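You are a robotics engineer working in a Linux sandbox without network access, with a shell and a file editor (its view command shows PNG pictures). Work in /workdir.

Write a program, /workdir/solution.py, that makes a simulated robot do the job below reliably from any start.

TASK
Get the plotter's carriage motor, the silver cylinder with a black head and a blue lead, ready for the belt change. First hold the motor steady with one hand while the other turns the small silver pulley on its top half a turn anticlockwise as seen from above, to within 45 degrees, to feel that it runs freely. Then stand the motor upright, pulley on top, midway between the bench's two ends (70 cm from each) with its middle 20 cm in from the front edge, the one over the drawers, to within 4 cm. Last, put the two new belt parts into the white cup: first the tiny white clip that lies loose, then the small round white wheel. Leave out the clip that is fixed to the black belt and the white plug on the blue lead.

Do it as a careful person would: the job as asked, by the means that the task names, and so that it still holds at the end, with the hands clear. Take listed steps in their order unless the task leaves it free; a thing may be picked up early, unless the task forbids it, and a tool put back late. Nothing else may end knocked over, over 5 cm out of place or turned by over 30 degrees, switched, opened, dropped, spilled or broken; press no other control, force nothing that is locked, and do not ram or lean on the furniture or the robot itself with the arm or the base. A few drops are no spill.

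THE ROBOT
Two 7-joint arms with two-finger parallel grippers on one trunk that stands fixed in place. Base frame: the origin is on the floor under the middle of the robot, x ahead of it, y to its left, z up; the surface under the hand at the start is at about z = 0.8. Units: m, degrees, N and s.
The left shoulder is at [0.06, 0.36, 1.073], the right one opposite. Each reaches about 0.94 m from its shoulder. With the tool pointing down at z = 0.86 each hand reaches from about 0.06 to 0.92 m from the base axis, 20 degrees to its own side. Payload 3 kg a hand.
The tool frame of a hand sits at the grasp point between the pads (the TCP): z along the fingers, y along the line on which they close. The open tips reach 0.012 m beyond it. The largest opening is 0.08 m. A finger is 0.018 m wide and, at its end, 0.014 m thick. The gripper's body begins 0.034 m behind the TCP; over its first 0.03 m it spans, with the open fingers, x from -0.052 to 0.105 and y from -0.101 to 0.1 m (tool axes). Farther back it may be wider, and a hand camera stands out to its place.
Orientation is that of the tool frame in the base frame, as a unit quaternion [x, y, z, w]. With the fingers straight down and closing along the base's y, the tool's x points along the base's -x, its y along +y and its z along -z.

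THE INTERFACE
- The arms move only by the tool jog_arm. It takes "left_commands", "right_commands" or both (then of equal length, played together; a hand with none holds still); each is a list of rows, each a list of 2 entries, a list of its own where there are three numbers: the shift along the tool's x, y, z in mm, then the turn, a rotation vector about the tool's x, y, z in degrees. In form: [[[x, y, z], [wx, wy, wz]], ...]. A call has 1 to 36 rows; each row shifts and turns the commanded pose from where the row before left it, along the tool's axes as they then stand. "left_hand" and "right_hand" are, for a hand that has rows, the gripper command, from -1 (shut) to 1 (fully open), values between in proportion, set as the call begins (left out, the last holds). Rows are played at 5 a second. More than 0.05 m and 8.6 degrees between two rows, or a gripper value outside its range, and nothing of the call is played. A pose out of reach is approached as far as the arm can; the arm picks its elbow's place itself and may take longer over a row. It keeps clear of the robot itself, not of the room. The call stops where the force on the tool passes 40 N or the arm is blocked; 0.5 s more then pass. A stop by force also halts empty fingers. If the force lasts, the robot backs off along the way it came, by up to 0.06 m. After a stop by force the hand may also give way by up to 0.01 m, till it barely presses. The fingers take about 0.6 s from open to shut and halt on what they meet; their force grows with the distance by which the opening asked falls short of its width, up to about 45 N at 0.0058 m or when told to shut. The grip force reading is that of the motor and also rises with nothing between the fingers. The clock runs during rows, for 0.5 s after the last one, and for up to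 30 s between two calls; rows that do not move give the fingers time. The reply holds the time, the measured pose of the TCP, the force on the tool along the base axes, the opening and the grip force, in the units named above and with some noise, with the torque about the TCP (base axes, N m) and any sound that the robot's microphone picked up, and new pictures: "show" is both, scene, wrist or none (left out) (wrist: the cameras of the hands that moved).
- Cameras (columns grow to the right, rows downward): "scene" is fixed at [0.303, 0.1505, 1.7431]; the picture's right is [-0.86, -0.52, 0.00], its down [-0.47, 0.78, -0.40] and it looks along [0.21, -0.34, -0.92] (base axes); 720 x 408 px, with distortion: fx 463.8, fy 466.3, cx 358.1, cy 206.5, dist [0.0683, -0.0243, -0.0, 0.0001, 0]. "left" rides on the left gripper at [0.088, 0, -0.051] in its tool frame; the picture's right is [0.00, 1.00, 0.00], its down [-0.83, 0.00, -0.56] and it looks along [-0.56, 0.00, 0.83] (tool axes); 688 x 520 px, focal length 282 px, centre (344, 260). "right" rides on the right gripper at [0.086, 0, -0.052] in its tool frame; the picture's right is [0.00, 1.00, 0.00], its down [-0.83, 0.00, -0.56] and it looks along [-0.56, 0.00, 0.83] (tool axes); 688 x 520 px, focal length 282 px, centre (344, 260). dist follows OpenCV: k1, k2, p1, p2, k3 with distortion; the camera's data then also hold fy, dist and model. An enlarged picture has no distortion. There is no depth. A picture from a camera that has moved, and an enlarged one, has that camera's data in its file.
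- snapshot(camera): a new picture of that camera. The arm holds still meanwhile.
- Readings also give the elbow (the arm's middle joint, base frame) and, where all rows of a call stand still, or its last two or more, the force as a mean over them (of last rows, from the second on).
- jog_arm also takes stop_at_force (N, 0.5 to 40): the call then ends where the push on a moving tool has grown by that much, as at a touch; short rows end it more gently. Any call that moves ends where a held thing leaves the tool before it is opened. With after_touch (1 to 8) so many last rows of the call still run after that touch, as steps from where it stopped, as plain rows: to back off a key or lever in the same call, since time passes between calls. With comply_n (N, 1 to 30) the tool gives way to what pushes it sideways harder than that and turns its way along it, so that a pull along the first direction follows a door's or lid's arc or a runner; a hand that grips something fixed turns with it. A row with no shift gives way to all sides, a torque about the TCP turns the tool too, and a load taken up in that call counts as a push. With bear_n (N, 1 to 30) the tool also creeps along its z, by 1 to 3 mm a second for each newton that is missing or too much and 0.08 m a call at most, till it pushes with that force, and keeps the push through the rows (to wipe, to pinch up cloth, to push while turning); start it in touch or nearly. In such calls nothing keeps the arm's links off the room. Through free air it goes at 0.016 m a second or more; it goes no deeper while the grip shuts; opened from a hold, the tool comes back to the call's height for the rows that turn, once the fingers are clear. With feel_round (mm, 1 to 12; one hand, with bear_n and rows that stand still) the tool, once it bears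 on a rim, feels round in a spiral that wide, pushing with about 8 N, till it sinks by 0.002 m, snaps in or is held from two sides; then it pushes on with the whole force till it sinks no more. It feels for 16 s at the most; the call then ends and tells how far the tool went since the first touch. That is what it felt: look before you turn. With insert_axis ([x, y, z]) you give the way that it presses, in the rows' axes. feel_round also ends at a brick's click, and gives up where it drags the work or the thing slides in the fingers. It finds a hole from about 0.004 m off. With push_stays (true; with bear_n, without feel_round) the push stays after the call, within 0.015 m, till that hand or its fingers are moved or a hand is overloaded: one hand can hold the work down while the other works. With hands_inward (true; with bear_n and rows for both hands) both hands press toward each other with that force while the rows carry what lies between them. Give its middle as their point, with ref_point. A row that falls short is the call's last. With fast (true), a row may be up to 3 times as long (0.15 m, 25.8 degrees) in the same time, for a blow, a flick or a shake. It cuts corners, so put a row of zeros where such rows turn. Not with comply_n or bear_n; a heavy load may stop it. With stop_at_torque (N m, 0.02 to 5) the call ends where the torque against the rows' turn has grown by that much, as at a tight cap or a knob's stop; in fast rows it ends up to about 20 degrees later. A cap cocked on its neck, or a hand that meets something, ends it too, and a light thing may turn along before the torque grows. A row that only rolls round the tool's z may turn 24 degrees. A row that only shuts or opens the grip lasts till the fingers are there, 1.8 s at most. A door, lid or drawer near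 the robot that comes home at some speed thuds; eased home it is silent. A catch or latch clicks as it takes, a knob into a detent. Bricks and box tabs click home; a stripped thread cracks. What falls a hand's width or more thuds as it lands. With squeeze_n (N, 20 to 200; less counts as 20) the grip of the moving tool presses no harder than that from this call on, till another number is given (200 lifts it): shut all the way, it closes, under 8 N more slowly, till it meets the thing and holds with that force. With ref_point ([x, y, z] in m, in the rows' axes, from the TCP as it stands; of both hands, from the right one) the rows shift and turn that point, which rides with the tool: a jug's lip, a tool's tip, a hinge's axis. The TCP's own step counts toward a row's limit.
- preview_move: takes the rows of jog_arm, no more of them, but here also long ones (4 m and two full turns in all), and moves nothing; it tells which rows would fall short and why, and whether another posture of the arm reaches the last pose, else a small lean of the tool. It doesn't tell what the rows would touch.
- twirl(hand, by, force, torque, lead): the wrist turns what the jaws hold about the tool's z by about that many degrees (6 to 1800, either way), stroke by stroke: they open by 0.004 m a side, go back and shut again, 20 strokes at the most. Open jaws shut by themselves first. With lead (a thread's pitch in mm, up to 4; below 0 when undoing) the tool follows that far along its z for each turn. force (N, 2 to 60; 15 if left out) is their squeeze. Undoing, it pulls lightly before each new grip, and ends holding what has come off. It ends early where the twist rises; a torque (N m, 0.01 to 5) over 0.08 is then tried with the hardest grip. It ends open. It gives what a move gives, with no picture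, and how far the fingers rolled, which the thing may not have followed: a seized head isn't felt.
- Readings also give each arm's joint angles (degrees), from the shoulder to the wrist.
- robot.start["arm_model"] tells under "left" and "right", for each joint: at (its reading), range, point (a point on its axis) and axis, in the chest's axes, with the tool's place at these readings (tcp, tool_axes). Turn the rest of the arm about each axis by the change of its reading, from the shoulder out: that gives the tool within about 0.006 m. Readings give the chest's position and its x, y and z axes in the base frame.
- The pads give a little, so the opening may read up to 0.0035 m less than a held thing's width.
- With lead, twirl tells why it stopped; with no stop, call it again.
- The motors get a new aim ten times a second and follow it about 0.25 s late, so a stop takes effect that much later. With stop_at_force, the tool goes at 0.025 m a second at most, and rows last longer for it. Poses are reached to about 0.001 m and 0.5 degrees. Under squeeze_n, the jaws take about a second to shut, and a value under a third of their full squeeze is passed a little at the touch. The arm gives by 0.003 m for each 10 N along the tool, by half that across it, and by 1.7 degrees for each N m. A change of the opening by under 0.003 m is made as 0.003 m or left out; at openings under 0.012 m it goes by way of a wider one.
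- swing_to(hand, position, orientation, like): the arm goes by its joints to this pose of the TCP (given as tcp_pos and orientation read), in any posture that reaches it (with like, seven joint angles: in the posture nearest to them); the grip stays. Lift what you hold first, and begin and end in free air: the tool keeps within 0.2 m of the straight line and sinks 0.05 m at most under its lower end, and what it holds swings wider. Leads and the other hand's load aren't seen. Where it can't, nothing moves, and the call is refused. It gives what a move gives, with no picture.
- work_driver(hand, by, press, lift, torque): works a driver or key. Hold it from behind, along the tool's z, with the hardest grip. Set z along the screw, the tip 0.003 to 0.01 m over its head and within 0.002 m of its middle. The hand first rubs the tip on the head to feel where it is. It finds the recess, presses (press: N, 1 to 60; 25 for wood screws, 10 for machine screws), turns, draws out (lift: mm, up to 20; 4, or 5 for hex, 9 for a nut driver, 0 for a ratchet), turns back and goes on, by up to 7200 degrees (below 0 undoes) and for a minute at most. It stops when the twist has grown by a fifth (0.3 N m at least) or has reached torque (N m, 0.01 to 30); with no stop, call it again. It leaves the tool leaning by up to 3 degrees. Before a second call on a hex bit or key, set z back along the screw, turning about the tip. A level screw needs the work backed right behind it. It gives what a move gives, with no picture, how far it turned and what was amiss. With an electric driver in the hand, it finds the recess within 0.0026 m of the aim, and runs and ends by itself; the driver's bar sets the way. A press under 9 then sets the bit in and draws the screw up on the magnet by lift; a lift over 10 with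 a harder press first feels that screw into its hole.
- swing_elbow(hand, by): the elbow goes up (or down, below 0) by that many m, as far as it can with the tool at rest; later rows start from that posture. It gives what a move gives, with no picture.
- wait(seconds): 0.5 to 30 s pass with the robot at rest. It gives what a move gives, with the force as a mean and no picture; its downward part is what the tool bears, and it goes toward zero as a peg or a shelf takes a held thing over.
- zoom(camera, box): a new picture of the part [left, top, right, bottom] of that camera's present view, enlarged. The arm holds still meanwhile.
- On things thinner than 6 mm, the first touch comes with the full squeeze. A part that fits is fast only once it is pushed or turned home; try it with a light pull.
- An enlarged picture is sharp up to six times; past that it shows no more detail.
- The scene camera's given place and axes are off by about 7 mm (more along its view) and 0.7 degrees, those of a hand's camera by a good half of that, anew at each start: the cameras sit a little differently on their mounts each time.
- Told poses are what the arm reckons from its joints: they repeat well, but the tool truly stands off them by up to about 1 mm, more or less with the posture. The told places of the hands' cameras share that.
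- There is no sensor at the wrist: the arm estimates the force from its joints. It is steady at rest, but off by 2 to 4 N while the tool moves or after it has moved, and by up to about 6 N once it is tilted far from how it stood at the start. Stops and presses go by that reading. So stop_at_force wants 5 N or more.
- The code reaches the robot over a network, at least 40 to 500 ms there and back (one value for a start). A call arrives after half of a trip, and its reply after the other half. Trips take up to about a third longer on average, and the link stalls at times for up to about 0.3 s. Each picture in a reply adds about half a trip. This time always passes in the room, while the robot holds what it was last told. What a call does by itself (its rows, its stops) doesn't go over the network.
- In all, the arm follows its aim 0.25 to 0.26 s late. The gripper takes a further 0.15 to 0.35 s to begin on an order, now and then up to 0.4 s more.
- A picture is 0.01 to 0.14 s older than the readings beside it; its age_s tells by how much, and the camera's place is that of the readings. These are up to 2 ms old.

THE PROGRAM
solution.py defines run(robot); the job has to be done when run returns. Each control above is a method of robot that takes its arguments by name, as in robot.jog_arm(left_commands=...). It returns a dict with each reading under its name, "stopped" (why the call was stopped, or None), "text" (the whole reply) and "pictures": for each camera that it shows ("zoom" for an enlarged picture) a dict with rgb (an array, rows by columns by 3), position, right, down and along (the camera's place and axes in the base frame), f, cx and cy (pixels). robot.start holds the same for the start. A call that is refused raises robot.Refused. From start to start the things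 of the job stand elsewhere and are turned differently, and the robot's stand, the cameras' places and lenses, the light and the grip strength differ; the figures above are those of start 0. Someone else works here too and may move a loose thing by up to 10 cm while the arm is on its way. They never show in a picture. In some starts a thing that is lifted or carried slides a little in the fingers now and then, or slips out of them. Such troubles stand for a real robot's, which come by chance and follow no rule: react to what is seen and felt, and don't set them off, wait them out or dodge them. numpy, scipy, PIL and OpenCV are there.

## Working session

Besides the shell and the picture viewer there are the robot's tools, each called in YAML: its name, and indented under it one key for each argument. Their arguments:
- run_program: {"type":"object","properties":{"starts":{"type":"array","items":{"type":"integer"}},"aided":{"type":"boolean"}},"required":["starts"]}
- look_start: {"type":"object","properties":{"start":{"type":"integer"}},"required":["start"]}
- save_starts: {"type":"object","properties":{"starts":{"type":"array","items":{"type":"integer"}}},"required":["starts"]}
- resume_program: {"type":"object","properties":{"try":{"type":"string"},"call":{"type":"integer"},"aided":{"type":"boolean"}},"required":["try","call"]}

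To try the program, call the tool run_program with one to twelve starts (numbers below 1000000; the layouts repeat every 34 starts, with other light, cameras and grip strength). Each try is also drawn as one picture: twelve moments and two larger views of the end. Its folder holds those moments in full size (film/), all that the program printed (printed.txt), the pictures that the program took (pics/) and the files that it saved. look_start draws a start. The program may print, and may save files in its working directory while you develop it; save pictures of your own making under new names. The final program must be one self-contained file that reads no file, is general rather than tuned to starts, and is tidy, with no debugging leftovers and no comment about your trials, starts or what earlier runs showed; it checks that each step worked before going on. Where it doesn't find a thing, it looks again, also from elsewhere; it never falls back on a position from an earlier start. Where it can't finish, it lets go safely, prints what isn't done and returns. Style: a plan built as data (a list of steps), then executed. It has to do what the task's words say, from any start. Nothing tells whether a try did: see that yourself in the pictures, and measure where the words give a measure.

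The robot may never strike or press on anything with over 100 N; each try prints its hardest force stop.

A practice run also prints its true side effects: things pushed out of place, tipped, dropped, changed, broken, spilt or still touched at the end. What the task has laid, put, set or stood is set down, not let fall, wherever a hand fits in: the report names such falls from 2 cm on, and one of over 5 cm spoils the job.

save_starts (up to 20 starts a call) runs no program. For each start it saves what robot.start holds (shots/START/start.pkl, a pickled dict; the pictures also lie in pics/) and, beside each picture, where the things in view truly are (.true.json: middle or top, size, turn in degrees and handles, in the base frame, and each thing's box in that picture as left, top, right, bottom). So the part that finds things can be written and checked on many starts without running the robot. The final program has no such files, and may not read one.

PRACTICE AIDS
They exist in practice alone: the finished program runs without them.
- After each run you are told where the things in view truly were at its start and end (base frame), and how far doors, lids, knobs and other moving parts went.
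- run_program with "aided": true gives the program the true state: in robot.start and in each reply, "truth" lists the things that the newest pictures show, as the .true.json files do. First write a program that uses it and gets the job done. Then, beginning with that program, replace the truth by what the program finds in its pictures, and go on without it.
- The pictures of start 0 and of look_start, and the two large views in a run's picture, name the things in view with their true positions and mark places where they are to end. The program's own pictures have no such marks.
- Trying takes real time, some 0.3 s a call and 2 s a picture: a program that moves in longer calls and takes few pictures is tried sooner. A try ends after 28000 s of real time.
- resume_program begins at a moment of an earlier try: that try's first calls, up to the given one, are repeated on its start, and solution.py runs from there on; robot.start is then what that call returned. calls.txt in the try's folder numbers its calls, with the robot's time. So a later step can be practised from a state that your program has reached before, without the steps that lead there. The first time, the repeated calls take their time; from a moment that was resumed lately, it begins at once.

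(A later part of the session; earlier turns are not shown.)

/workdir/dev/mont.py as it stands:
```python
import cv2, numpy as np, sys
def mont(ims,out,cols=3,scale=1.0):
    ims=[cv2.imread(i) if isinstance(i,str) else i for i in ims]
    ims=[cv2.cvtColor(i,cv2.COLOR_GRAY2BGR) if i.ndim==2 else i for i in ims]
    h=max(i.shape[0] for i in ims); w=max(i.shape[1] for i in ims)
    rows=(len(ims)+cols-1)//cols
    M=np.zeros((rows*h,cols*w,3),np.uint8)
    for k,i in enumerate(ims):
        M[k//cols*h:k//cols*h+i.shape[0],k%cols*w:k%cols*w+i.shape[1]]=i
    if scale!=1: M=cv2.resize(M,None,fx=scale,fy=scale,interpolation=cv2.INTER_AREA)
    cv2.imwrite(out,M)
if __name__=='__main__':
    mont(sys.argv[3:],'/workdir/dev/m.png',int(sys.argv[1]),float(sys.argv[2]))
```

```bash
cd /workdir/runs && for s in 44 55; do echo == $s; sed -n '/STAGE/,$p' 011_start$s/log.txt | grep -v "^\[[0-9 s]*\] find\|preview" | cut -c1-190 | head -60; done
```

```text
== 44
[111 133s] STAGE
[115 136s] as_part ([ 0.4859 -0.3058],97.3524,[0.0161 0.0094],0.9769,0.1158,0.0000,0.0028,1) clip T(0.5820,-0.0550,0,s0.82) -> T(0.4859,-0.3058,97,s0.96) 
[115 136s] locate_part _ clip -> (T(0.4859,-0.3058,97,s0.96),[]) 
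[117 139s] open right 0.0340 -> None at P(0.476,-0.370,0.993,f-100,p-20) w 0.0334 F [-1.0, 0.2, -0.8]
[121 148s] creep right P(0.484,-0.307,0.817,f7,p12) -> False at P(0.484,-0.307,0.817,f7,p12) w 0.0334 F [0.0, 0.4, -0.1]
[122 151s] shut right 25 -> 0.0150 at P(0.485,-0.308,0.817,f7,p12) w 0.0150 F [-0.1, 0.6, 0.2]
[122 151s] pick _ clip T(0.4859,-0.3058,97,s0.96) [] -> right 
[123 154s]    TRUTH spare belt clip [0.452, -0.291, 0.89] -173.0 47 moved 87
[124 155s]    TRUTH spare belt clip [0.515, -0.266, 0.804] 7.0 90 moved 109
[132 160s] as_part ([ 0.5153 -0.2667],7.1250,[0.0211 0.0162],0.9352,0.0000,0.0000,0.0000,1) clip T(0.5820,-0.0550,0,s0.82) -> T(0.5153,-0.2667,7,s0.98) 
[132 160s] as_part ([ 0.5395 -0.2888],55.5392,[0.0218 0.005 ],0.7904,29.1250,0.0000,0.1573,1) clip T(0.5820,-0.0550,0,s0.82) -> None 
[132 160s] locate_part _ clip -> (T(0.5153,-0.2667,7,s0.98),[]) 
[134 162s] open right 0.0420 -> None at P(0.578,-0.259,0.991,f8,p-20) w 0.0430 F [-0.5, 1.7, -0.1]
[138 171s] creep right P(0.515,-0.263,0.818,f-248,p-24) -> False at P(0.515,-0.262,0.818,f-248,p-24) w 0.0430 F [0.0, 2.1, -0.1]
[139 174s]    TRUTH spare belt clip [0.527, -0.277, 0.804] 51.0 90 moved 16
[139 174s] shut right 25 -> 0.0000 at P(0.516,-0.262,0.819,f-248,p-24) w 0.0000 F [-0.7, 0.7, -0.7]
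[139 174s] pick RAISED Failed('the fingers did not close on the clip')
[141 179s] open left 0.0800 -> None at P(0.350,0.550,1.149,f-0,p0) w 0.0800 F [0.0, -0.6, 0.6]
[141 179s] let_go _ -> None 
[148 181s] as_part ([ 0.5301 -0.277 ],50.9061,[0.0211 0.0165],0.9305,56.4101,0.0000,0.1905,1) clip T(0.5820,-0.0550,0,s0.82) -> None 
[165 200s] open right 0.0800 -> None at P(0.348,-0.550,1.149,f-0,p-0) w 0.0797 F [0.5, -0.4, -0.7]
[175 206s] survey _ -> None bench [ 0.292 -0.03 ] blobs [0.441 0.07 ]x4 [0.479 0.14 ]x4 [ 0.495 -0.583]x3 [ 0.797 -0.263]x1 [ 0.524 -0.281]x1 [ 0.767 -0.664]x2 [0.89  0.408]x1 [ 0.798 -0.24 
[179 215s] as_part ([0.4416 0.069 ],0.0000,[0.0184 0.0124],0.9814,11.1728,2.7453,0.0364,1) clip T(0.5820,-0.0550,0,s0.82) -> None 
[196 235s] as_part ([ 0.7722 -0.6661],0.0000,[0.0169 0.0099],0.9531,16.8963,0.0952,0.0530,1) clip T(0.5820,-0.0550,0,s0.82) -> None 
[227 272s] survey _ -> None bench [ 0.292 -0.03 ] blobs [0.444 0.068]x7 [0.481 0.14 ]x6 [ 0.797 -0.261]x2 [ 0.522 -0.28 ]x2 [ 0.495 -0.579]x2 [0.894 0.403]x1 [ 0.889 -0.144]x1 [ 0.767 -0.664
[231 278s] as_part ([0.442  0.0688],0.0000,[0.0181 0.0121],0.9907,11.0838,2.7864,0.0367,1) clip T(0.5820,-0.0550,0,s0.82) -> None 
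[245 293s] as_part ([ 0.5272 -0.2776],51.0725,[0.0209 0.0163],0.9358,62.9897,0.0000,0.2014,1) clip T(0.5820,-0.0550,0,s0.82) -> None 
[259 314s] as_part ([ 0.8009 -0.2581],8.1301,[0.0223 0.0206],0.9847,124.1261,0.0000,0.3332,1) clip T(0.5820,-0.0550,0,s0.82) -> None 
[262 315s] locate_part _ clip -> None 
[266 318s] as_part ([ 0.527  -0.2746],50.9061,[0.021  0.0164],0.9356,25.6714,0.0000,0.0816,1) clip T(0.5820,-0.0550,0,s0.82) -> None 
[292 343s] survey _ -> None bench [ 0.292 -0.03 ] blobs [0.441 0.069]x3 [0.479 0.14 ]x4 [ 0.524 -0.277]x3 [ 0.798 -0.263]x2 [ 0.499 -0.578]x2 [ 0.767 -0.664]x2 [0.889 0.406]x1 [ 0.795 -0.239
[296 350s] as_part ([0.442 0.069],180.0000,[0.0186 0.0121],0.9797,11.8795,2.5052,0.0362,1) clip T(0.5820,-0.0550,0,s0.82) -> None 
[310 367s] as_part ([ 0.5271 -0.2775],51.0090,[0.021  0.0163],0.9369,62.5791,0.0000,0.1995,1) clip T(0.5820,-0.0550,0,s0.82) -> None 
[317 373s] as_part ([ 0.7722 -0.6659],180.0000,[0.0169 0.0099],0.9550,17.0470,0.0495,0.0570,1) clip T(0.5820,-0.0550,0,s0.82) -> None 
[327 379s] as_part ([ 0.8032 -0.2601],7.9072,[0.0229 0.0212],0.9786,124.6495,0.0000,0.3298,1) clip T(0.5820,-0.0550,0,s0.82) -> None 
[355 405s] survey _ -> None bench [ 0.292 -0.03 ] blobs [0.441 0.072]x6 [0.484 0.142]x5 [ 0.496 -0.579]x3 [ 0.797 -0.262]x2 [ 0.524 -0.28 ]x4 [ 0.767 -0.663]x2 [0.477 0.062]x1 [0.89  0.407]x
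[359 412s] as_part ([0.4418 0.0691],0.0000,[0.0186 0.0121],0.9765,12.0405,2.3332,0.0360,1) clip T(0.5820,-0.0550,0,s0.82) -> None 
[373 428s] as_part ([ 0.5274 -0.2776],50.7106,[0.021  0.0163],0.9348,70.2457,0.0000,0.2247,1) clip T(0.5820,-0.0550,0,s0.82) -> None 
[383 436s] as_part ([ 0.7706 -0.6633],180.0000,[0.0164 0.0094],0.9815,21.3569,0.0115,0.0645,1) clip T(0.5820,-0.0550,0,s0.82) -> None 
[388 443s] locate_part _ clip -> None 
[392 447s] as_part ([0.4817 0.1398],90.0000,[0.0234 0.0231],0.8005,0.0000,0.0000,0.0000,1) wheel T(0.5820,-0.0550,0,s0.82) -> T(0.4817,0.1398,90,s0.89) 
[392 447s] locate_part _ wheel -> (T(0.4817,0.1398,90,s0.89),[]) 
[396 455s] open right 0.0420 -> None at P(0.349,-0.552,1.151,f0,p0) w 0.0418 F [0.7, 0.9, -0.5]
[400 465s] creep right P(0.483,0.140,0.815,f90,p0) -> False at P(0.483,0.140,0.816,f90,p0) w 0.0418 F [-0.4, 1.1, 0.0]
[401 468s]    TRUTH spare idler pulley [0.483, 0.14, 0.807] 112.0 0 moved 2
[401 468s] shut right 25 -> 0.0150 at P(0.483,0.140,0.816,f90,p0) w 0.0150 F [-0.3, 1.1, 0.2]
[401 468s] pick _ wheel T(0.4817,0.1398,90,s0.89) [] -> right 
[402 470s]    TRUTH spare idler pulley [0.465, 0.158, 0.888] 116.0 35 moved 85
[403 472s]    TRUTH spare idler pulley [0.442, 0.144, 0.807] 123.0 0 moved 85
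[413 483s] as_part ([0.443  0.1431],90.0000,[0.0234 0.0234],0.7948,0.0000,0.0000,0.0000,1) wheel T(0.5820,-0.0550,0,s0.82) -> T(0.4430,0.1431,90,s0.91) 
[413 483s] locate_part _ wheel -> (T(0.4430,0.1431,90,s0.91),[]) 
[417 488s] open right 0.0420 -> None at P(0.351,-0.550,1.152,f0,p-0) w 0.0430 F [1.7, 0.2, 0.2]
[421 498s] creep right P(0.444,0.143,0.815,f90,p0) -> False at P(0.446,0.143,0.816,f-270,p0) w 0.0430 F [1.7, 0.9, -0.2]
[422 502s]    TRUTH spare idler pulley [0.445, 0.144, 0.807] 124.0 0 moved 3
[422 502s] shut right 25 -> 0.0150 at P(0.446,0.143,0.815,f-270,p0) w 0.0150 F [1.6, 0.9, -0.4]
[422 502s] pick _ wheel T(0.4430,0.1431,90,s0.91) [] -> right 
[423 503s]    TRUTH spare idler pulley [0.439, 0.167, 0.887] 124.0 0 moved 83
[424 505s]    TRUTH spare idler pulley [0.393, 0.148, 0.81] 123.0 108 moved 92
[434 517s] as_part ([0.3923 0.1474],123.6901,[0.024  0.0222],0.8935,0.0000,0.0000,0.0000,1) wheel T(0.5820,-0.0550,0,s0.82) -> T(0.3923,0.1474,124,s0.82) 
[434 517s] locate_part _ wheel -> (T(0.3923,0.1474,124,s0.82),[]) 
== 55
[88 103s] STAGE
[92 107s] as_part ([0.5587 0.0882],174.2894,[0.0185 0.0123],0.9757,11.1885,2.1413,0.0371,1) clip T(0.6880,-0.0520,354,s0.83) -> None 
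[99 114s] as_part ([ 0.6726 -0.4612],104.5345,[0.016  0.0094],0.9706,0.0000,0.0000,0.0525,1) clip T(0.6880,-0.0520,354,s0.83) -> T(0.6726,-0.4612,105,s0.91) 
[99 114s] locate_part _ clip -> (T(0.6726,-0.4612,105,s0.91),<211>) 
[101 119s] open right 0.0300 -> None at P(0.664,-0.399,0.993,f-260,p-20) w 0.0304 F [0.1, 1.1, 1.1]
[105 132s] creep right P(0.673,-0.461,0.817,f-90,p12) -> False at P(0.672,-0.460,0.817,f-90,p12) w 0.0304 F [0.5, 2.2, 0.2]
[106 135s]    TRUTH spare belt clip [0.672, -0.463, 0.811] 0.0 1 moved 2
[106 135s] shut right 25 -> 0.0080 at P(0.672,-0.460,0.817,f-90,p12) w 0.0080 F [0.5, 2.2, 0.2]
[106 135s] pick _ clip T(0.6726,-0.4612,105,s0.91) <211> -> right 
[107 138s]    TRUTH spare belt clip [0.628, -0.391, 0.89] 0.0 11 moved 116
[108 140s]    TRUTH spare belt clip [0.65, -0.291, 0.804] 129.0 90 moved 134
[116 146s] as_part ([ 0.6486 -0.292 ],125.8377,[0.021  0.0162],0.9401,0.0000,0.0000,0.0000,1) clip T(0.6880,-0.0520,354,s0.83) -> T(0.6486,-0.2920,126,s0.98) 
[116 146s] locate_part _ clip -> (T(0.6486,-0.2920,126,s0.98),[]) 
[118 149s] open right 0.0390 -> None at P(0.649,-0.359,0.992,f-90,p-20) w 0.0399 F [-0.2, -0.1, 0.6]
[122 159s]    TRUTH spare belt clip [0.683, -0.229, 0.804] 144.0 90 moved 70
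[122 159s] creep right P(0.651,-0.289,0.817,f36,p-12) -> False at P(0.650,-0.289,0.816,f36,p-12) w 0.0399 F [-1.1, 1.6, 0.5]
[123 163s] shut right 25 -> 0.0000 at P(0.650,-0.289,0.817,f36,p-12) w 0.0000 F [-1.1, 1.6, 0.6]
[123 163s] pick RAISED Failed('the fingers did not close on the clip')
[125 168s] open left 0.0800 -> None at P(0.350,0.550,1.149,f0,p0) w 0.0802 F [0.8, 0.5, 1.5]
[125 168s] let_go _ -> None 
[132 174s] as_part ([ 0.6812 -0.2261],143.1301,[0.0211 0.0162],0.9439,0.0000,0.0000,0.0000,1) clip T(0.6880,-0.0520,354,s0.83) -> T(0.6812,-0.2261,143,s0.98) 
[132 174s] locate_part _ clip -> (T(0.6812,-0.2261,143,s0.98),[]) 
[134 177s] open right 0.0340 -> None at P(0.654,-0.169,0.993,f-244,p-20) w 0.0338 F [1.1, 1.7, -0.3]
[138 189s] creep right P(0.682,-0.227,0.815,f-37,p0) -> False at P(0.682,-0.227,0.816,f-37,p-0) w 0.0338 F [0.5, 1.6, 0.5]
[139 192s] shut right 25 -> 0.0152 at P(0.682,-0.227,0.816,f-37,p-0) w 0.0152 F [0.6, 1.7, 0.4]
[139 192s] pick _ clip T(0.6812,-0.2261,143,s0.98) [] -> right 
[140 194s]    TRUTH spare belt clip [0.641, -0.238, 0.886] -37.0 65 moved 93
[141 196s]    TRUTH spare belt clip [0.626, -0.201, 0.804] 148.0 90 moved 91
[149 203s] as_part ([ 0.6256 -0.2017],147.9946,[0.0209 0.0162],0.9320,0.0000,0.0000,0.0000,1) clip T(0.6880,-0.0520,354,s0.83) -> T(0.6256,-0.2017,148,s0.98) 
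[149 203s] locate_part _ clip -> (T(0.6256,-0.2017,148,s0.98),[]) 
[153 207s] as_part ([0.5885 0.0228],90.0000,[0.0234 0.0234],0.8003,0.0000,0.0000,0.0000,1) wheel T(0.6880,-0.0520,354,s0.83) -> T(0.5885,0.0228,90,s0.91) 
[153 207s] locate_part _ wheel -> (T(0.5885,0.0228,90,s0.91),<86>) 
[155 213s] open right 0.0420 -> None at P(0.626,-0.032,0.992,f-57,p-20) w 0.0429 F [-0.7, 1.2, 0.2]
[159 225s] creep right P(0.588,0.025,0.815,f-255,p0) -> False at P(0.588,0.026,0.815,f-255,p0) w 0.0429 F [0.4, 1.6, -0.2]
[160 229s] shut right 25 -> 0.0148 at P(0.588,0.026,0.815,f-255,p0) w 0.0148 F [0.4, 1.5, -0.2]
[160 229s] pick _ wheel T(0.5885,0.0228,90,s0.91) <86> -> right 
[161 232s]    TRUTH spare idler pulley [0.571, 0.078, 0.889] -173.0 35 moved 100
[162 233s]    TRUTH spare idler pulley [0.584, -0.068, 0.807] -174.0 0 moved 168
[170 240s] as_part ([ 0.5808 -0.066 ],90.0000,[0.0239 0.0234],0.8031,0.0000,0.0000,0.0000,1) wheel T(0.6880,-0.0520,354,s0.83) -> T(0.5808,-0.0660,90,s0.94) 
[170 240s] locate_part _ wheel -> (T(0.5808,-0.0660,90,s0.94),[]) 
[172 247s] open right 0.0420 -> None at P(0.526,-0.025,0.992,f-215,p-20) w 0.0429 F [0.0, 1.9, 0.5]
[176 259s] creep right P(0.582,-0.067,0.815,f-30,p0) -> False at P(0.582,-0.067,0.815,f-30,p0) w 0.0429 F [0.7, 0.4, 0.2]
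[177 263s] shut right 25 -> 0.0148 at P(0.582,-0.067,0.816,f-30,p0) w 0.0148 F [0.7, 0.5, 0.1]
[177 263s] pick _ wheel T(0.5808,-0.0660,90,s0.94) [] -> right 
[178 265s]    TRUTH spare idler pulley [0.561, 0.021, 0.887] -169.0 35 moved 122
[179 267s]    TRUTH spare idler pulley [0.479, 0.114, 0.807] -32.0 180 moved 148
[190 276s] as_part ([0.4779 0.1128],90.0000,[0.0241 0.0241],0.7912,0.0000,0.0000,0.0000,1) wheel T(0.6880,-0.0520,354,s0.83) -> T(0.4779,0.1128,90,s0.98) 
[190 276s] locate_part _ wheel -> (T(0.4779,0.1128,90,s0.98),[]) 
[192 279s] open right 0.0420 -> None at P(0.501,0.052,0.992,f-70,p-20) w 0.0429 F [0.3, -0.2, -0.3]
[196 291s] creep right P(0.478,0.115,0.815,f90,p0) -> False at P(0.478,0.114,0.816,f-270,p0) w 0.0429 F [-0.1, 1.4, -0.7]
[197 295s] shut right 25 -> 0.0224 at P(0.478,0.114,0.816,f-270,p0) w 0.0224 F [-0.3, 1.1, 1.5]
[197 295s] pick _ wheel T(0.4779,0.1128,90,s0.98) [] -> right 
[198 297s]    TRUTH spare idler pulley [0.493, 0.141, 0.887] -28.0 145 moved 85
[199 299s]    TRUTH spare idler pulley [0.456, 0.094, 0.807] -74.0 0 moved 100
[211 320s] as_part ([0.4556 0.0926],90.0000,[0.0234 0.0234],0.7975,0.0000,0.0000,0.0000,1) wheel T(0.6880,-0.0520,354,s0.83) -> T(0.4556,0.0926,90,s0.91) 
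[211 320s] locate_part _ wheel -> (T(0.4556,0.0926,90,s0.91),[]) 
```

```bash
cd /workdir/runs && for s in 45 47; do echo == $s; sed -n '/STAGE/,$p' 011_start$s/log.txt | grep -v "^\[[0-9 s]*\] find\|preview" | cut -c1-170 | head -42; done;  sed -n '/^\[434/,$p' 011_start44/log.txt | grep -v "^\[[0-9 s]*\] find\|preview" | cut -c1-170 | head -22; sed -n '/^\[17[0-9]/,$p' 011_start49/log.txt | grep -v "^\[[0-9 s]*\] find\|preview" | cut -c1-170 | head -16
```

```text
== 45
[120 150s] STAGE
[124 153s] as_part ([ 0.595  -0.1859],72.3499,[0.0162 0.0094],0.9711,0.0000,0.0000,0.0000,1) clip T(0.6330,-0.0060,358,s0.83) -> T(0.5950,-0.1859,72,s0.96) 
[124 153s] locate_part _ clip -> (T(0.5950,-0.1859,72,s0.96),[]) 
[126 156s] open right 0.0270 -> None at P(0.558,-0.131,0.992,f-240,p-20) w 0.0269 F [0.6, 0.2, -1.1]
[130 164s] creep right P(0.594,-0.185,0.815,f72,p0) -> False at P(0.594,-0.184,0.815,f73,p0) w 0.0269 F [-0.9, -1.8, 0.3]
[131 167s] shut right 25 -> 0.0084 at P(0.594,-0.184,0.815,f73,p0) w 0.0084 F [-1.0, -2.0, 0.3]
[131 167s] pick _ clip T(0.5950,-0.1859,72,s0.96) [] -> right 
[132 169s]    TRUTH spare belt clip [0.557, -0.202, 0.891] 163.0 25 moved 90
[133 171s]    TRUTH spare belt clip [0.556, -0.092, 0.804] -13.0 90 moved 140
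[141 177s] as_part ([ 0.5572 -0.0964],165.9638,[0.0212 0.0163],0.9308,0.0000,0.0000,0.0000,1) clip T(0.6330,-0.0060,358,s0.83) -> T(0.5572,-0.0964,166,s0.97) 
[141 177s] locate_part _ clip -> (T(0.5572,-0.0964,166,s0.97),[]) 
[143 181s] open right 0.0370 -> None at P(0.553,-0.033,0.992,f-267,p-20) w 0.0372 F [-0.5, -2.6, 1.1]
[147 190s] creep right P(0.557,-0.095,0.815,f1,p0) -> False at P(0.558,-0.095,0.816,f1,p0) w 0.0372 F [-0.6, -0.2, -1.1]
[148 193s]    TRUTH spare belt clip [0.556, -0.094, 0.805] 27.0 91 moved 2
[148 193s] shut right 25 -> 0.0154 at P(0.558,-0.095,0.816,f1,p0) w 0.0154 F [-0.5, -0.1, -1.0]
[148 193s] pick _ clip T(0.5572,-0.0964,166,s0.97) [] -> right 
[149 195s]    TRUTH spare belt clip [0.534, -0.141, 0.885] 2.0 116 moved 95
[150 198s]    TRUTH spare belt clip [0.706, -0.105, 0.808] 93.0 90 moved 192
[171 225s] open right 0.0800 -> None at P(0.350,-0.551,1.149,f-0,p0) w 0.0801 F [-1.7, -1.6, -0.7]
[181 232s] survey _ -> None bench [0.34  0.016] blobs [0.56  0.166]x4 [ 0.627 -0.506]x1 [0.492 0.117]x4 [ 0.544 -0.532]x2 [ 0.704 -0.107]x2 [ 0.816 -0.618]x2 [0.538 0.148
[185 241s] as_part ([0.4915 0.1179],0.0000,[0.0181 0.0119],0.9867,12.5457,4.6615,0.0380,1) clip T(0.6330,-0.0060,358,s0.83) -> None 
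[192 246s] as_part ([ 0.7057 -0.1058],180.0000,[0.0214 0.0094],0.7831,32.5798,0.0000,0.1208,1) clip T(0.6330,-0.0060,358,s0.83) -> None 
[199 251s] as_part ([ 0.8517 -0.2109],8.0047,[0.0222 0.0204],0.9877,125.9997,0.0000,0.3389,1) clip T(0.6330,-0.0060,358,s0.83) -> None 
[208 261s] as_part ([0.5581 0.1658],90.0000,[0.0234 0.0231],0.7927,0.0000,0.0000,0.0000,1) clip T(0.6330,-0.0060,358,s0.83) -> None 
[220 272s] as_part ([ 0.8205 -0.6199],180.0000,[0.0164 0.0094],0.9732,22.7222,0.1874,0.0585,1) clip T(0.6330,-0.0060,358,s0.83) -> None 
[248 302s] survey _ -> None bench [0.34  0.016] blobs [0.492 0.115]x7 [0.558 0.167]x5 [ 0.703 -0.108]x1 [ 0.628 -0.508]x1 [ 0.542 -0.533]x2 [ 0.843 -0.216]x2 [0.947 0.45 
[252 308s] as_part ([0.4915 0.1178],0.0000,[0.0181 0.0121],0.9834,12.6463,4.6522,0.0379,1) clip T(0.6330,-0.0060,358,s0.83) -> None 
[259 313s] as_part ([ 0.7058 -0.1053],3.0128,[0.0215 0.0094],0.7690,33.5895,0.0000,0.1251,1) clip T(0.6330,-0.0060,358,s0.83) -> None 
[266 317s] as_part ([ 0.8519 -0.2109],7.9893,[0.0222 0.0204],0.9879,125.6613,0.0000,0.3386,1) clip T(0.6330,-0.0060,358,s0.83) -> None 
[282 336s] locate_part _ clip -> None 
[292 345s] as_part ([0.4953 0.116 ],180.0000,[0.0184 0.0121],0.9870,12.2726,4.3985,0.0374,1) clip T(0.6330,-0.0060,358,s0.83) -> None 
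[318 372s] survey _ -> None bench [0.34  0.016] blobs [0.56  0.165]x4 [0.492 0.116]x4 [ 0.544 -0.532]x2 [ 0.815 -0.618]x2 [ 0.703 -0.108]x2 [ 0.848 -0.197]x1 [0.54  0.146
[322 379s] as_part ([0.4917 0.1179],0.0000,[0.0184 0.0119],0.9802,12.8286,4.3938,0.0378,1) clip T(0.6330,-0.0060,358,s0.83) -> None 
[336 399s] as_part ([ 0.7053 -0.1051],4.3987,[0.0215 0.0095],0.7750,28.7248,0.0000,0.1065,1) clip T(0.6330,-0.0060,358,s0.83) -> None 
[343 403s] as_part ([ 0.8514 -0.2108],8.0047,[0.0223 0.0204],0.9854,125.7030,0.0000,0.3370,1) clip T(0.6330,-0.0060,358,s0.83) -> None 
[360 424s] as_part ([ 0.8207 -0.6206],180.0000,[0.0159 0.0091],0.9903,28.3318,0.0338,0.0742,1) clip T(0.6330,-0.0060,358,s0.83) -> None 
[388 451s] survey _ -> None bench [0.34  0.016] blobs [0.559 0.166]x5 [ 0.703 -0.108]x2 [0.496 0.122]x5 [ 0.627 -0.508]x1 [ 0.544 -0.531]x2 [ 0.842 -0.217]x1 [ 0.814 -0.6
[392 460s] as_part ([0.4918 0.119 ],0.0000,[0.0181 0.0121],0.9868,12.2135,4.8388,0.0378,1) clip T(0.6330,-0.0060,358,s0.83) -> None 
[409 480s] as_part ([ 0.7052 -0.1052],3.0128,[0.0215 0.0094],0.7855,37.7623,0.0000,0.1402,1) clip T(0.6330,-0.0060,358,s0.83) -> None 
[416 485s] as_part ([ 0.8513 -0.2107],7.9435,[0.0221 0.0204],0.9877,125.4930,0.0000,0.3383,1) clip T(0.6330,-0.0060,358,s0.83) -> None 
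[424 496s] locate_part _ clip -> None 
[428 498s] as_part ([0.5579 0.1658],90.0000,[0.0234 0.0231],0.7951,0.0000,0.0000,0.0000,1) wheel T(0.6330,-0.0060,358,s0.83) -> T(0.5579,0.1658,90,s0.89) 
== 47
[100 110s] STAGE
[104 112s] as_part ([ 0.5796 -0.3476],56.3099,[0.0161 0.0093],0.9758,0.0000,0.0000,0.0000,1) clip T(0.5750,0.0140,2,s0.82) -> T(0.5796,-0.3476,56,s0.96) 
[104 112s] locate_part _ clip -> (T(0.5796,-0.3476,56,s0.96),[[ 0.5476 -0.2876  0.804 ]]) 
[106 115s] open right 0.0270 -> None at P(0.547,-0.294,0.991,f-240,p-20) w 0.0270 F [-0.6, 1.3, 0.4]
[110 128s] creep right P(0.578,-0.350,0.817,f-124,p-12) -> False at P(0.578,-0.351,0.816,f-123,p-12) w 0.0270 F [-2.6, 0.0, 1.0]
[111 131s] shut right 25 -> 0.0080 at P(0.578,-0.351,0.816,f-123,p-12) w 0.0080 F [-2.5, -0.3, 0.9]
[111 131s] pick _ clip T(0.5796,-0.3476,56,s0.96) [[ 0.5476 -0.2876  0.804 ]] -> right 
[112 134s]    TRUTH spare belt clip [0.528, -0.325, 0.89] -33.0 23 moved 97
[113 135s]    TRUTH spare belt clip [0.602, -0.305, 0.804] 157.0 90 moved 115
[121 140s] as_part ([ 0.5896 -0.2822],180.0000,[0.0361 0.0149],0.8025,17.2324,0.0000,0.2547,1) clip T(0.5750,0.0140,2,s0.82) -> None 
[121 140s] as_part ([ 0.6007 -0.3056],160.0169,[0.0207 0.0161],0.9324,8.6321,0.0000,0.0447,1) clip T(0.5750,0.0140,2,s0.82) -> None 
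[138 157s] open right 0.0800 -> None at P(0.349,-0.549,1.149,f-0,p0) w 0.0798 F [-0.5, 0.6, -0.3]
[148 165s] survey _ -> None bench [ 0.292 -0.03 ] blobs [ 0.604 -0.308]x2 [0.43  0.135]x3 [0.486 0.085]x4 [0.58  0.385]x1 [ 0.798 -0.264]x1 [ 0.581 -0.553]x2 [ 0.5   -0.5
[154 175s] as_part ([0.4309 0.1346],1.8476,[0.0182 0.0122],0.9768,11.9634,4.1371,0.0380,1) clip T(0.5750,0.0140,2,s0.82) -> None 
[166 189s] as_part ([ 0.5905 -0.2826],180.0000,[0.0359 0.0139],0.7707,17.1024,0.0000,0.3079,1) clip T(0.5750,0.0140,2,s0.82) -> None 
[166 189s] as_part ([ 0.6023 -0.3059],160.0169,[0.0207 0.0161],0.9352,7.1833,0.0000,0.0415,1) clip T(0.5750,0.0140,2,s0.82) -> None 
[176 196s] as_part ([ 0.7683 -0.6651],180.0000,[0.0161 0.0091],0.9772,30.7217,0.4805,0.0779,1) clip T(0.5750,0.0140,2,s0.82) -> None 
[204 221s] survey _ -> None bench [ 0.292 -0.03 ] blobs [0.489 0.083]x6 [0.428 0.137]x6 [ 0.797 -0.261]x2 [ 0.497 -0.581]x2 [ 0.577 -0.524]x1 [ 0.6  -0.31]x1 [ 0.58  -0.5
[210 234s] as_part ([0.4309 0.1346],2.0454,[0.0182 0.0122],0.9703,12.5027,3.9938,0.0384,1) clip T(0.5750,0.0140,2,s0.82) -> None 
[225 252s] as_part ([ 0.5893 -0.2827],0.0000,[0.0356 0.0141],0.7858,15.4879,0.0000,0.2209,1) clip T(0.5750,0.0140,2,s0.82) -> None 
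[225 252s] as_part ([ 0.6012 -0.3059],159.7751,[0.0207 0.0161],0.9337,5.2720,0.0000,0.0310,1) clip T(0.5750,0.0140,2,s0.82) -> None 
[233 262s] locate_part _ clip -> None 
[242 273s] as_part ([ 0.5924 -0.2822],0.0000,[0.0366 0.0134],0.7890,17.4890,0.0000,0.2953,1) clip T(0.5750,0.0140,2,s0.82) -> None 
[242 273s] as_part ([ 0.6037 -0.3056],160.0169,[0.0207 0.0161],0.9397,9.6520,0.0000,0.0541,1) clip T(0.5750,0.0140,2,s0.82) -> None 
[268 297s] survey _ -> None bench [ 0.292 -0.03 ] blobs [ 0.605 -0.309]x2 [0.43  0.134]x3 [0.487 0.085]x4 [ 0.582 -0.553]x2 [ 0.799 -0.265]x1 [ 0.501 -0.576]x2 [ 0.768 -0
[274 307s] as_part ([0.4307 0.1347],2.0826,[0.0182 0.0122],0.9784,12.4576,3.9926,0.0384,1) clip T(0.5750,0.0140,2,s0.82) -> None 
[286 320s] as_part ([ 0.5906 -0.2822],180.0000,[0.0356 0.0131],0.7634,15.3297,0.0000,0.3330,1) clip T(0.5750,0.0140,2,s0.82) -> None 
[286 320s] as_part ([ 0.6026 -0.3062],160.0169,[0.0208 0.0161],0.9374,4.8285,0.0000,0.0289,1) clip T(0.5750,0.0140,2,s0.82) -> T(0.6026,-0.3062,160,s0.95) 
[286 320s] locate_part _ clip -> (T(0.6026,-0.3062,160,s0.95),[]) 
[290 323s] as_part ([0.4872 0.0837],90.0000,[0.0236 0.0234],0.7920,0.0000,0.0000,0.0000,1) wheel T(0.5750,0.0140,2,s0.82) -> T(0.4872,0.0837,90,s0.93) 
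[290 323s] locate_part _ wheel -> (T(0.4872,0.0837,90,s0.93),<150>) 
[292 331s] open right 0.0420 -> None at P(0.536,0.044,0.992,f-40,p-20) w 0.0414 F [0.4, -1.5, 0.7]
[296 341s] creep right P(0.488,0.085,0.815,f-255,p0) -> False at P(0.488,0.084,0.816,f-255,p-0) w 0.0414 F [-0.1, -3.0, 3.0]
[297 344s] shut right 25 -> 0.0146 at P(0.488,0.084,0.815,f-255,p-0) w 0.0146 F [-0.3, -3.1, 2.9]
[297 344s] pick _ wheel T(0.4872,0.0837,90,s0.93) <150> -> right 
[298 347s]    TRUTH spare idler pulley [0.47, 0.121, 0.889] -42.0 35 moved 92
[299 349s]    TRUTH spare idler pulley [0.463, 0.055, 0.807] -57.0 0 moved 105
[311 366s] as_part ([0.4628 0.0547],135.0000,[0.0236 0.0235],0.7939,0.0000,0.0000,0.0000,1) wheel T(0.5750,0.0140,2,s0.82) -> T(0.4628,0.0547,135,s0.93) 
[311 366s] locate_part _ wheel -> (T(0.4628,0.0547,135,s0.93),[]) 
[313 371s] open right 0.0420 -> None at P(0.523,0.037,0.992,f-20,p-20) w 0.0428 F [1.3, -2.5, 1.8]
[317 378s] creep right P(0.462,0.055,0.815,f-45,p0) -> False at P(0.462,0.056,0.815,f-45,p-0) w 0.0428 F [1.6, -2.1, 2.3]
[318 382s] shut right 25 -> 0.0150 at P(0.462,0.056,0.815,f-45,p0) w 0.0150 F [0.4, 0.4, 0.8]
[434 517s] as_part ([0.3923 0.1474],123.6901,[0.024  0.0222],0.8935,0.0000,0.0000,0.0000,1) wheel T(0.5820,-0.0550,0,s0.82) -> T(0.3923,0.1474,124,s0.82) 
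[434 517s] locate_part _ wheel -> (T(0.3923,0.1474,124,s0.82),[]) 
[438 523s] open right 0.0420 -> None at P(0.347,-0.550,1.149,f-0,p0) w 0.0430 F [0.6, 0.6, -0.3]
[442 533s] creep right P(0.393,0.149,0.815,f-236,p0) -> False at P(0.395,0.148,0.816,f-236,p-0) w 0.0430 F [-0.2, 1.9, -0.2]
[443 536s]    TRUTH spare idler pulley [0.394, 0.149, 0.812] 124.0 90 moved 2
[443 536s] shut right 25 -> 0.0133 at P(0.395,0.148,0.817,f-236,p-0) w 0.0133 F [0.0, 1.0, 1.9]
[443 536s] pick _ wheel T(0.3923,0.1474,124,s0.82) [] -> right 
[444 538s]    TRUTH spare idler pulley [0.401, 0.172, 0.892] 124.0 90 moved 84
[445 539s]    TRUTH spare idler pulley [0.311, 0.105, 0.81] 134.0 108 moved 139
[457 557s] as_part ([0.4418 0.0691],0.0000,[0.0184 0.0124],0.9815,11.1159,2.9719,0.0365,1) wheel T(0.5820,-0.0550,0,s0.82) -> None 
[474 576s] open right 0.0800 -> None at P(0.349,-0.551,1.149,f-0,p0) w 0.0800 F [0.0, 1.7, 0.2]
[484 583s] survey _ -> None bench [ 0.292 -0.03 ] blobs [0.314 0.108]x3 [0.442 0.07 ]x4 [ 0.523 -0.276]x3 [ 0.797 -0.263]x1 [ 0.498 -0.577]x2 [ 0.767 -0.664]x2 [0.889 0.4
[490 594s] as_part ([0.2874 0.1196],90.4152,[0.0382 0.0091],0.9108,51.1247,0.0000,0.2064,1) wheel T(0.5820,-0.0550,0,s0.82) -> None 
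[490 594s] as_part ([0.3139 0.1056],128.4802,[0.0206 0.0201],0.7976,16.5494,0.0000,0.0304,1) wheel T(0.5820,-0.0550,0,s0.82) -> None 
[499 604s] as_part ([0.4416 0.0688],0.0000,[0.0184 0.0124],0.9821,11.1724,2.5146,0.0365,1) wheel T(0.5820,-0.0550,0,s0.82) -> None 
[506 608s] as_part ([ 0.5264 -0.277 ],51.3402,[0.021  0.0163],0.9349,54.9125,0.0000,0.1752,1) wheel T(0.5820,-0.0550,0,s0.82) -> None 
[516 617s] as_part ([ 0.7723 -0.6658],180.0000,[0.0169 0.0099],0.9640,18.3370,0.3451,0.0607,1) wheel T(0.5820,-0.0550,0,s0.82) -> None 
[523 620s] as_part ([ 0.4991 -0.5801],90.0000,[0.0294 0.0201],0.9436,44.1303,28.2972,0.2561,1) wheel T(0.5820,-0.0550,0,s0.82) -> None 
[551 644s] survey _ -> None bench [ 0.292 -0.03 ] blobs [0.313 0.109]x3 [0.443 0.069]x7 [ 0.797 -0.261]x2 [ 0.523 -0.279]x2 [ 0.495 -0.578]x2 [0.896 0.404]x1 [ 0.89  -0.1
[557 654s] as_part ([0.2872 0.1207],90.0000,[0.0356 0.0089],0.9375,46.3807,0.0000,0.1975,1) wheel T(0.5820,-0.0550,0,s0.82) -> None 
[557 654s] as_part ([0.3134 0.1053],130.1009,[0.0208 0.0208],0.7991,12.8297,0.0000,0.0232,1) wheel T(0.5820,-0.0550,0,s0.82) -> None 
[566 663s] as_part ([0.4418 0.0689],180.0000,[0.0186 0.0121],0.9797,11.6316,2.1071,0.0364,1) wheel T(0.5820,-0.0550,0,s0.82) -> None 
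[170 206s] creep left P(0.497,0.215,0.815,f45,p0) -> False at P(0.497,0.215,0.815,f45,p-0) w 0.0421 F [-0.7, 0.7, 1.2]
[171 210s] shut left 25 -> 0.0151 at P(0.497,0.215,0.815,f45,p-0) w 0.0151 F [-0.4, 0.7, -0.1]
[171 210s] pick _ wheel T(0.4975,0.2147,45,s0.91) [] -> left 
[172 211s]    TRUTH spare idler pulley [0.474, 0.216, 0.887] 124.0 2 moved 83
[173 213s]    TRUTH spare idler pulley [0.447, 0.244, 0.81] -4.0 108 moved 86
[181 217s] as_part ([0.4487 0.2444],45.0000,[0.0236 0.0217],0.8964,0.0000,0.0000,0.0000,1) wheel T(0.5841,-0.0567,-2,s0.81) -> T(0.4487,0.2444,45,s0.77) 
[181 217s] locate_part _ wheel -> (T(0.4487,0.2444,45,s0.77),[]) 
[183 219s] open left 0.0420 -> None at P(0.495,0.288,0.993,f45,p-20) w 0.0432 F [-0.9, 1.3, -1.4]
[187 226s] creep left P(0.448,0.245,0.815,f45,p0) -> False at P(0.448,0.245,0.815,f45,p-0) w 0.0432 F [-0.6, 0.5, 0.4]
[188 230s]    TRUTH spare idler pulley [0.447, 0.243, 0.814] 49.0 89 moved 4
[188 230s] shut left 25 -> 0.0135 at P(0.448,0.245,0.815,f45,p-0) w 0.0135 F [-0.5, 0.5, 0.4]
[188 230s] pick _ wheel T(0.4487,0.2444,45,s0.77) [] -> left 
[189 232s]    TRUTH spare idler pulley [0.44, 0.235, 0.896] 45.0 90 moved 83
[190 234s]    TRUTH spare idler pulley [0.48, 0.193, 0.807] 85.0 0 moved 106
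[198 238s] as_part ([0.4811 0.1934],180.0000,[0.0234 0.0231],0.7998,0.0000,0.0000,0.0000,1) wheel T(0.5841,-0.0567,-2,s0.81) -> T(0.4811,0.1934,180,s0.89) 
[198 238s] locate_part _ wheel -> (T(0.4811,0.1934,180,s0.89),[]) 
```

```bash
cd /workdir/dev && python3 lg.py 6 0.45 rgb,white,shaded_white 011_start44:434,490,148,196 011_start49:181,91 011_start45:192 011_start47:121
```

```text
(no output)
```

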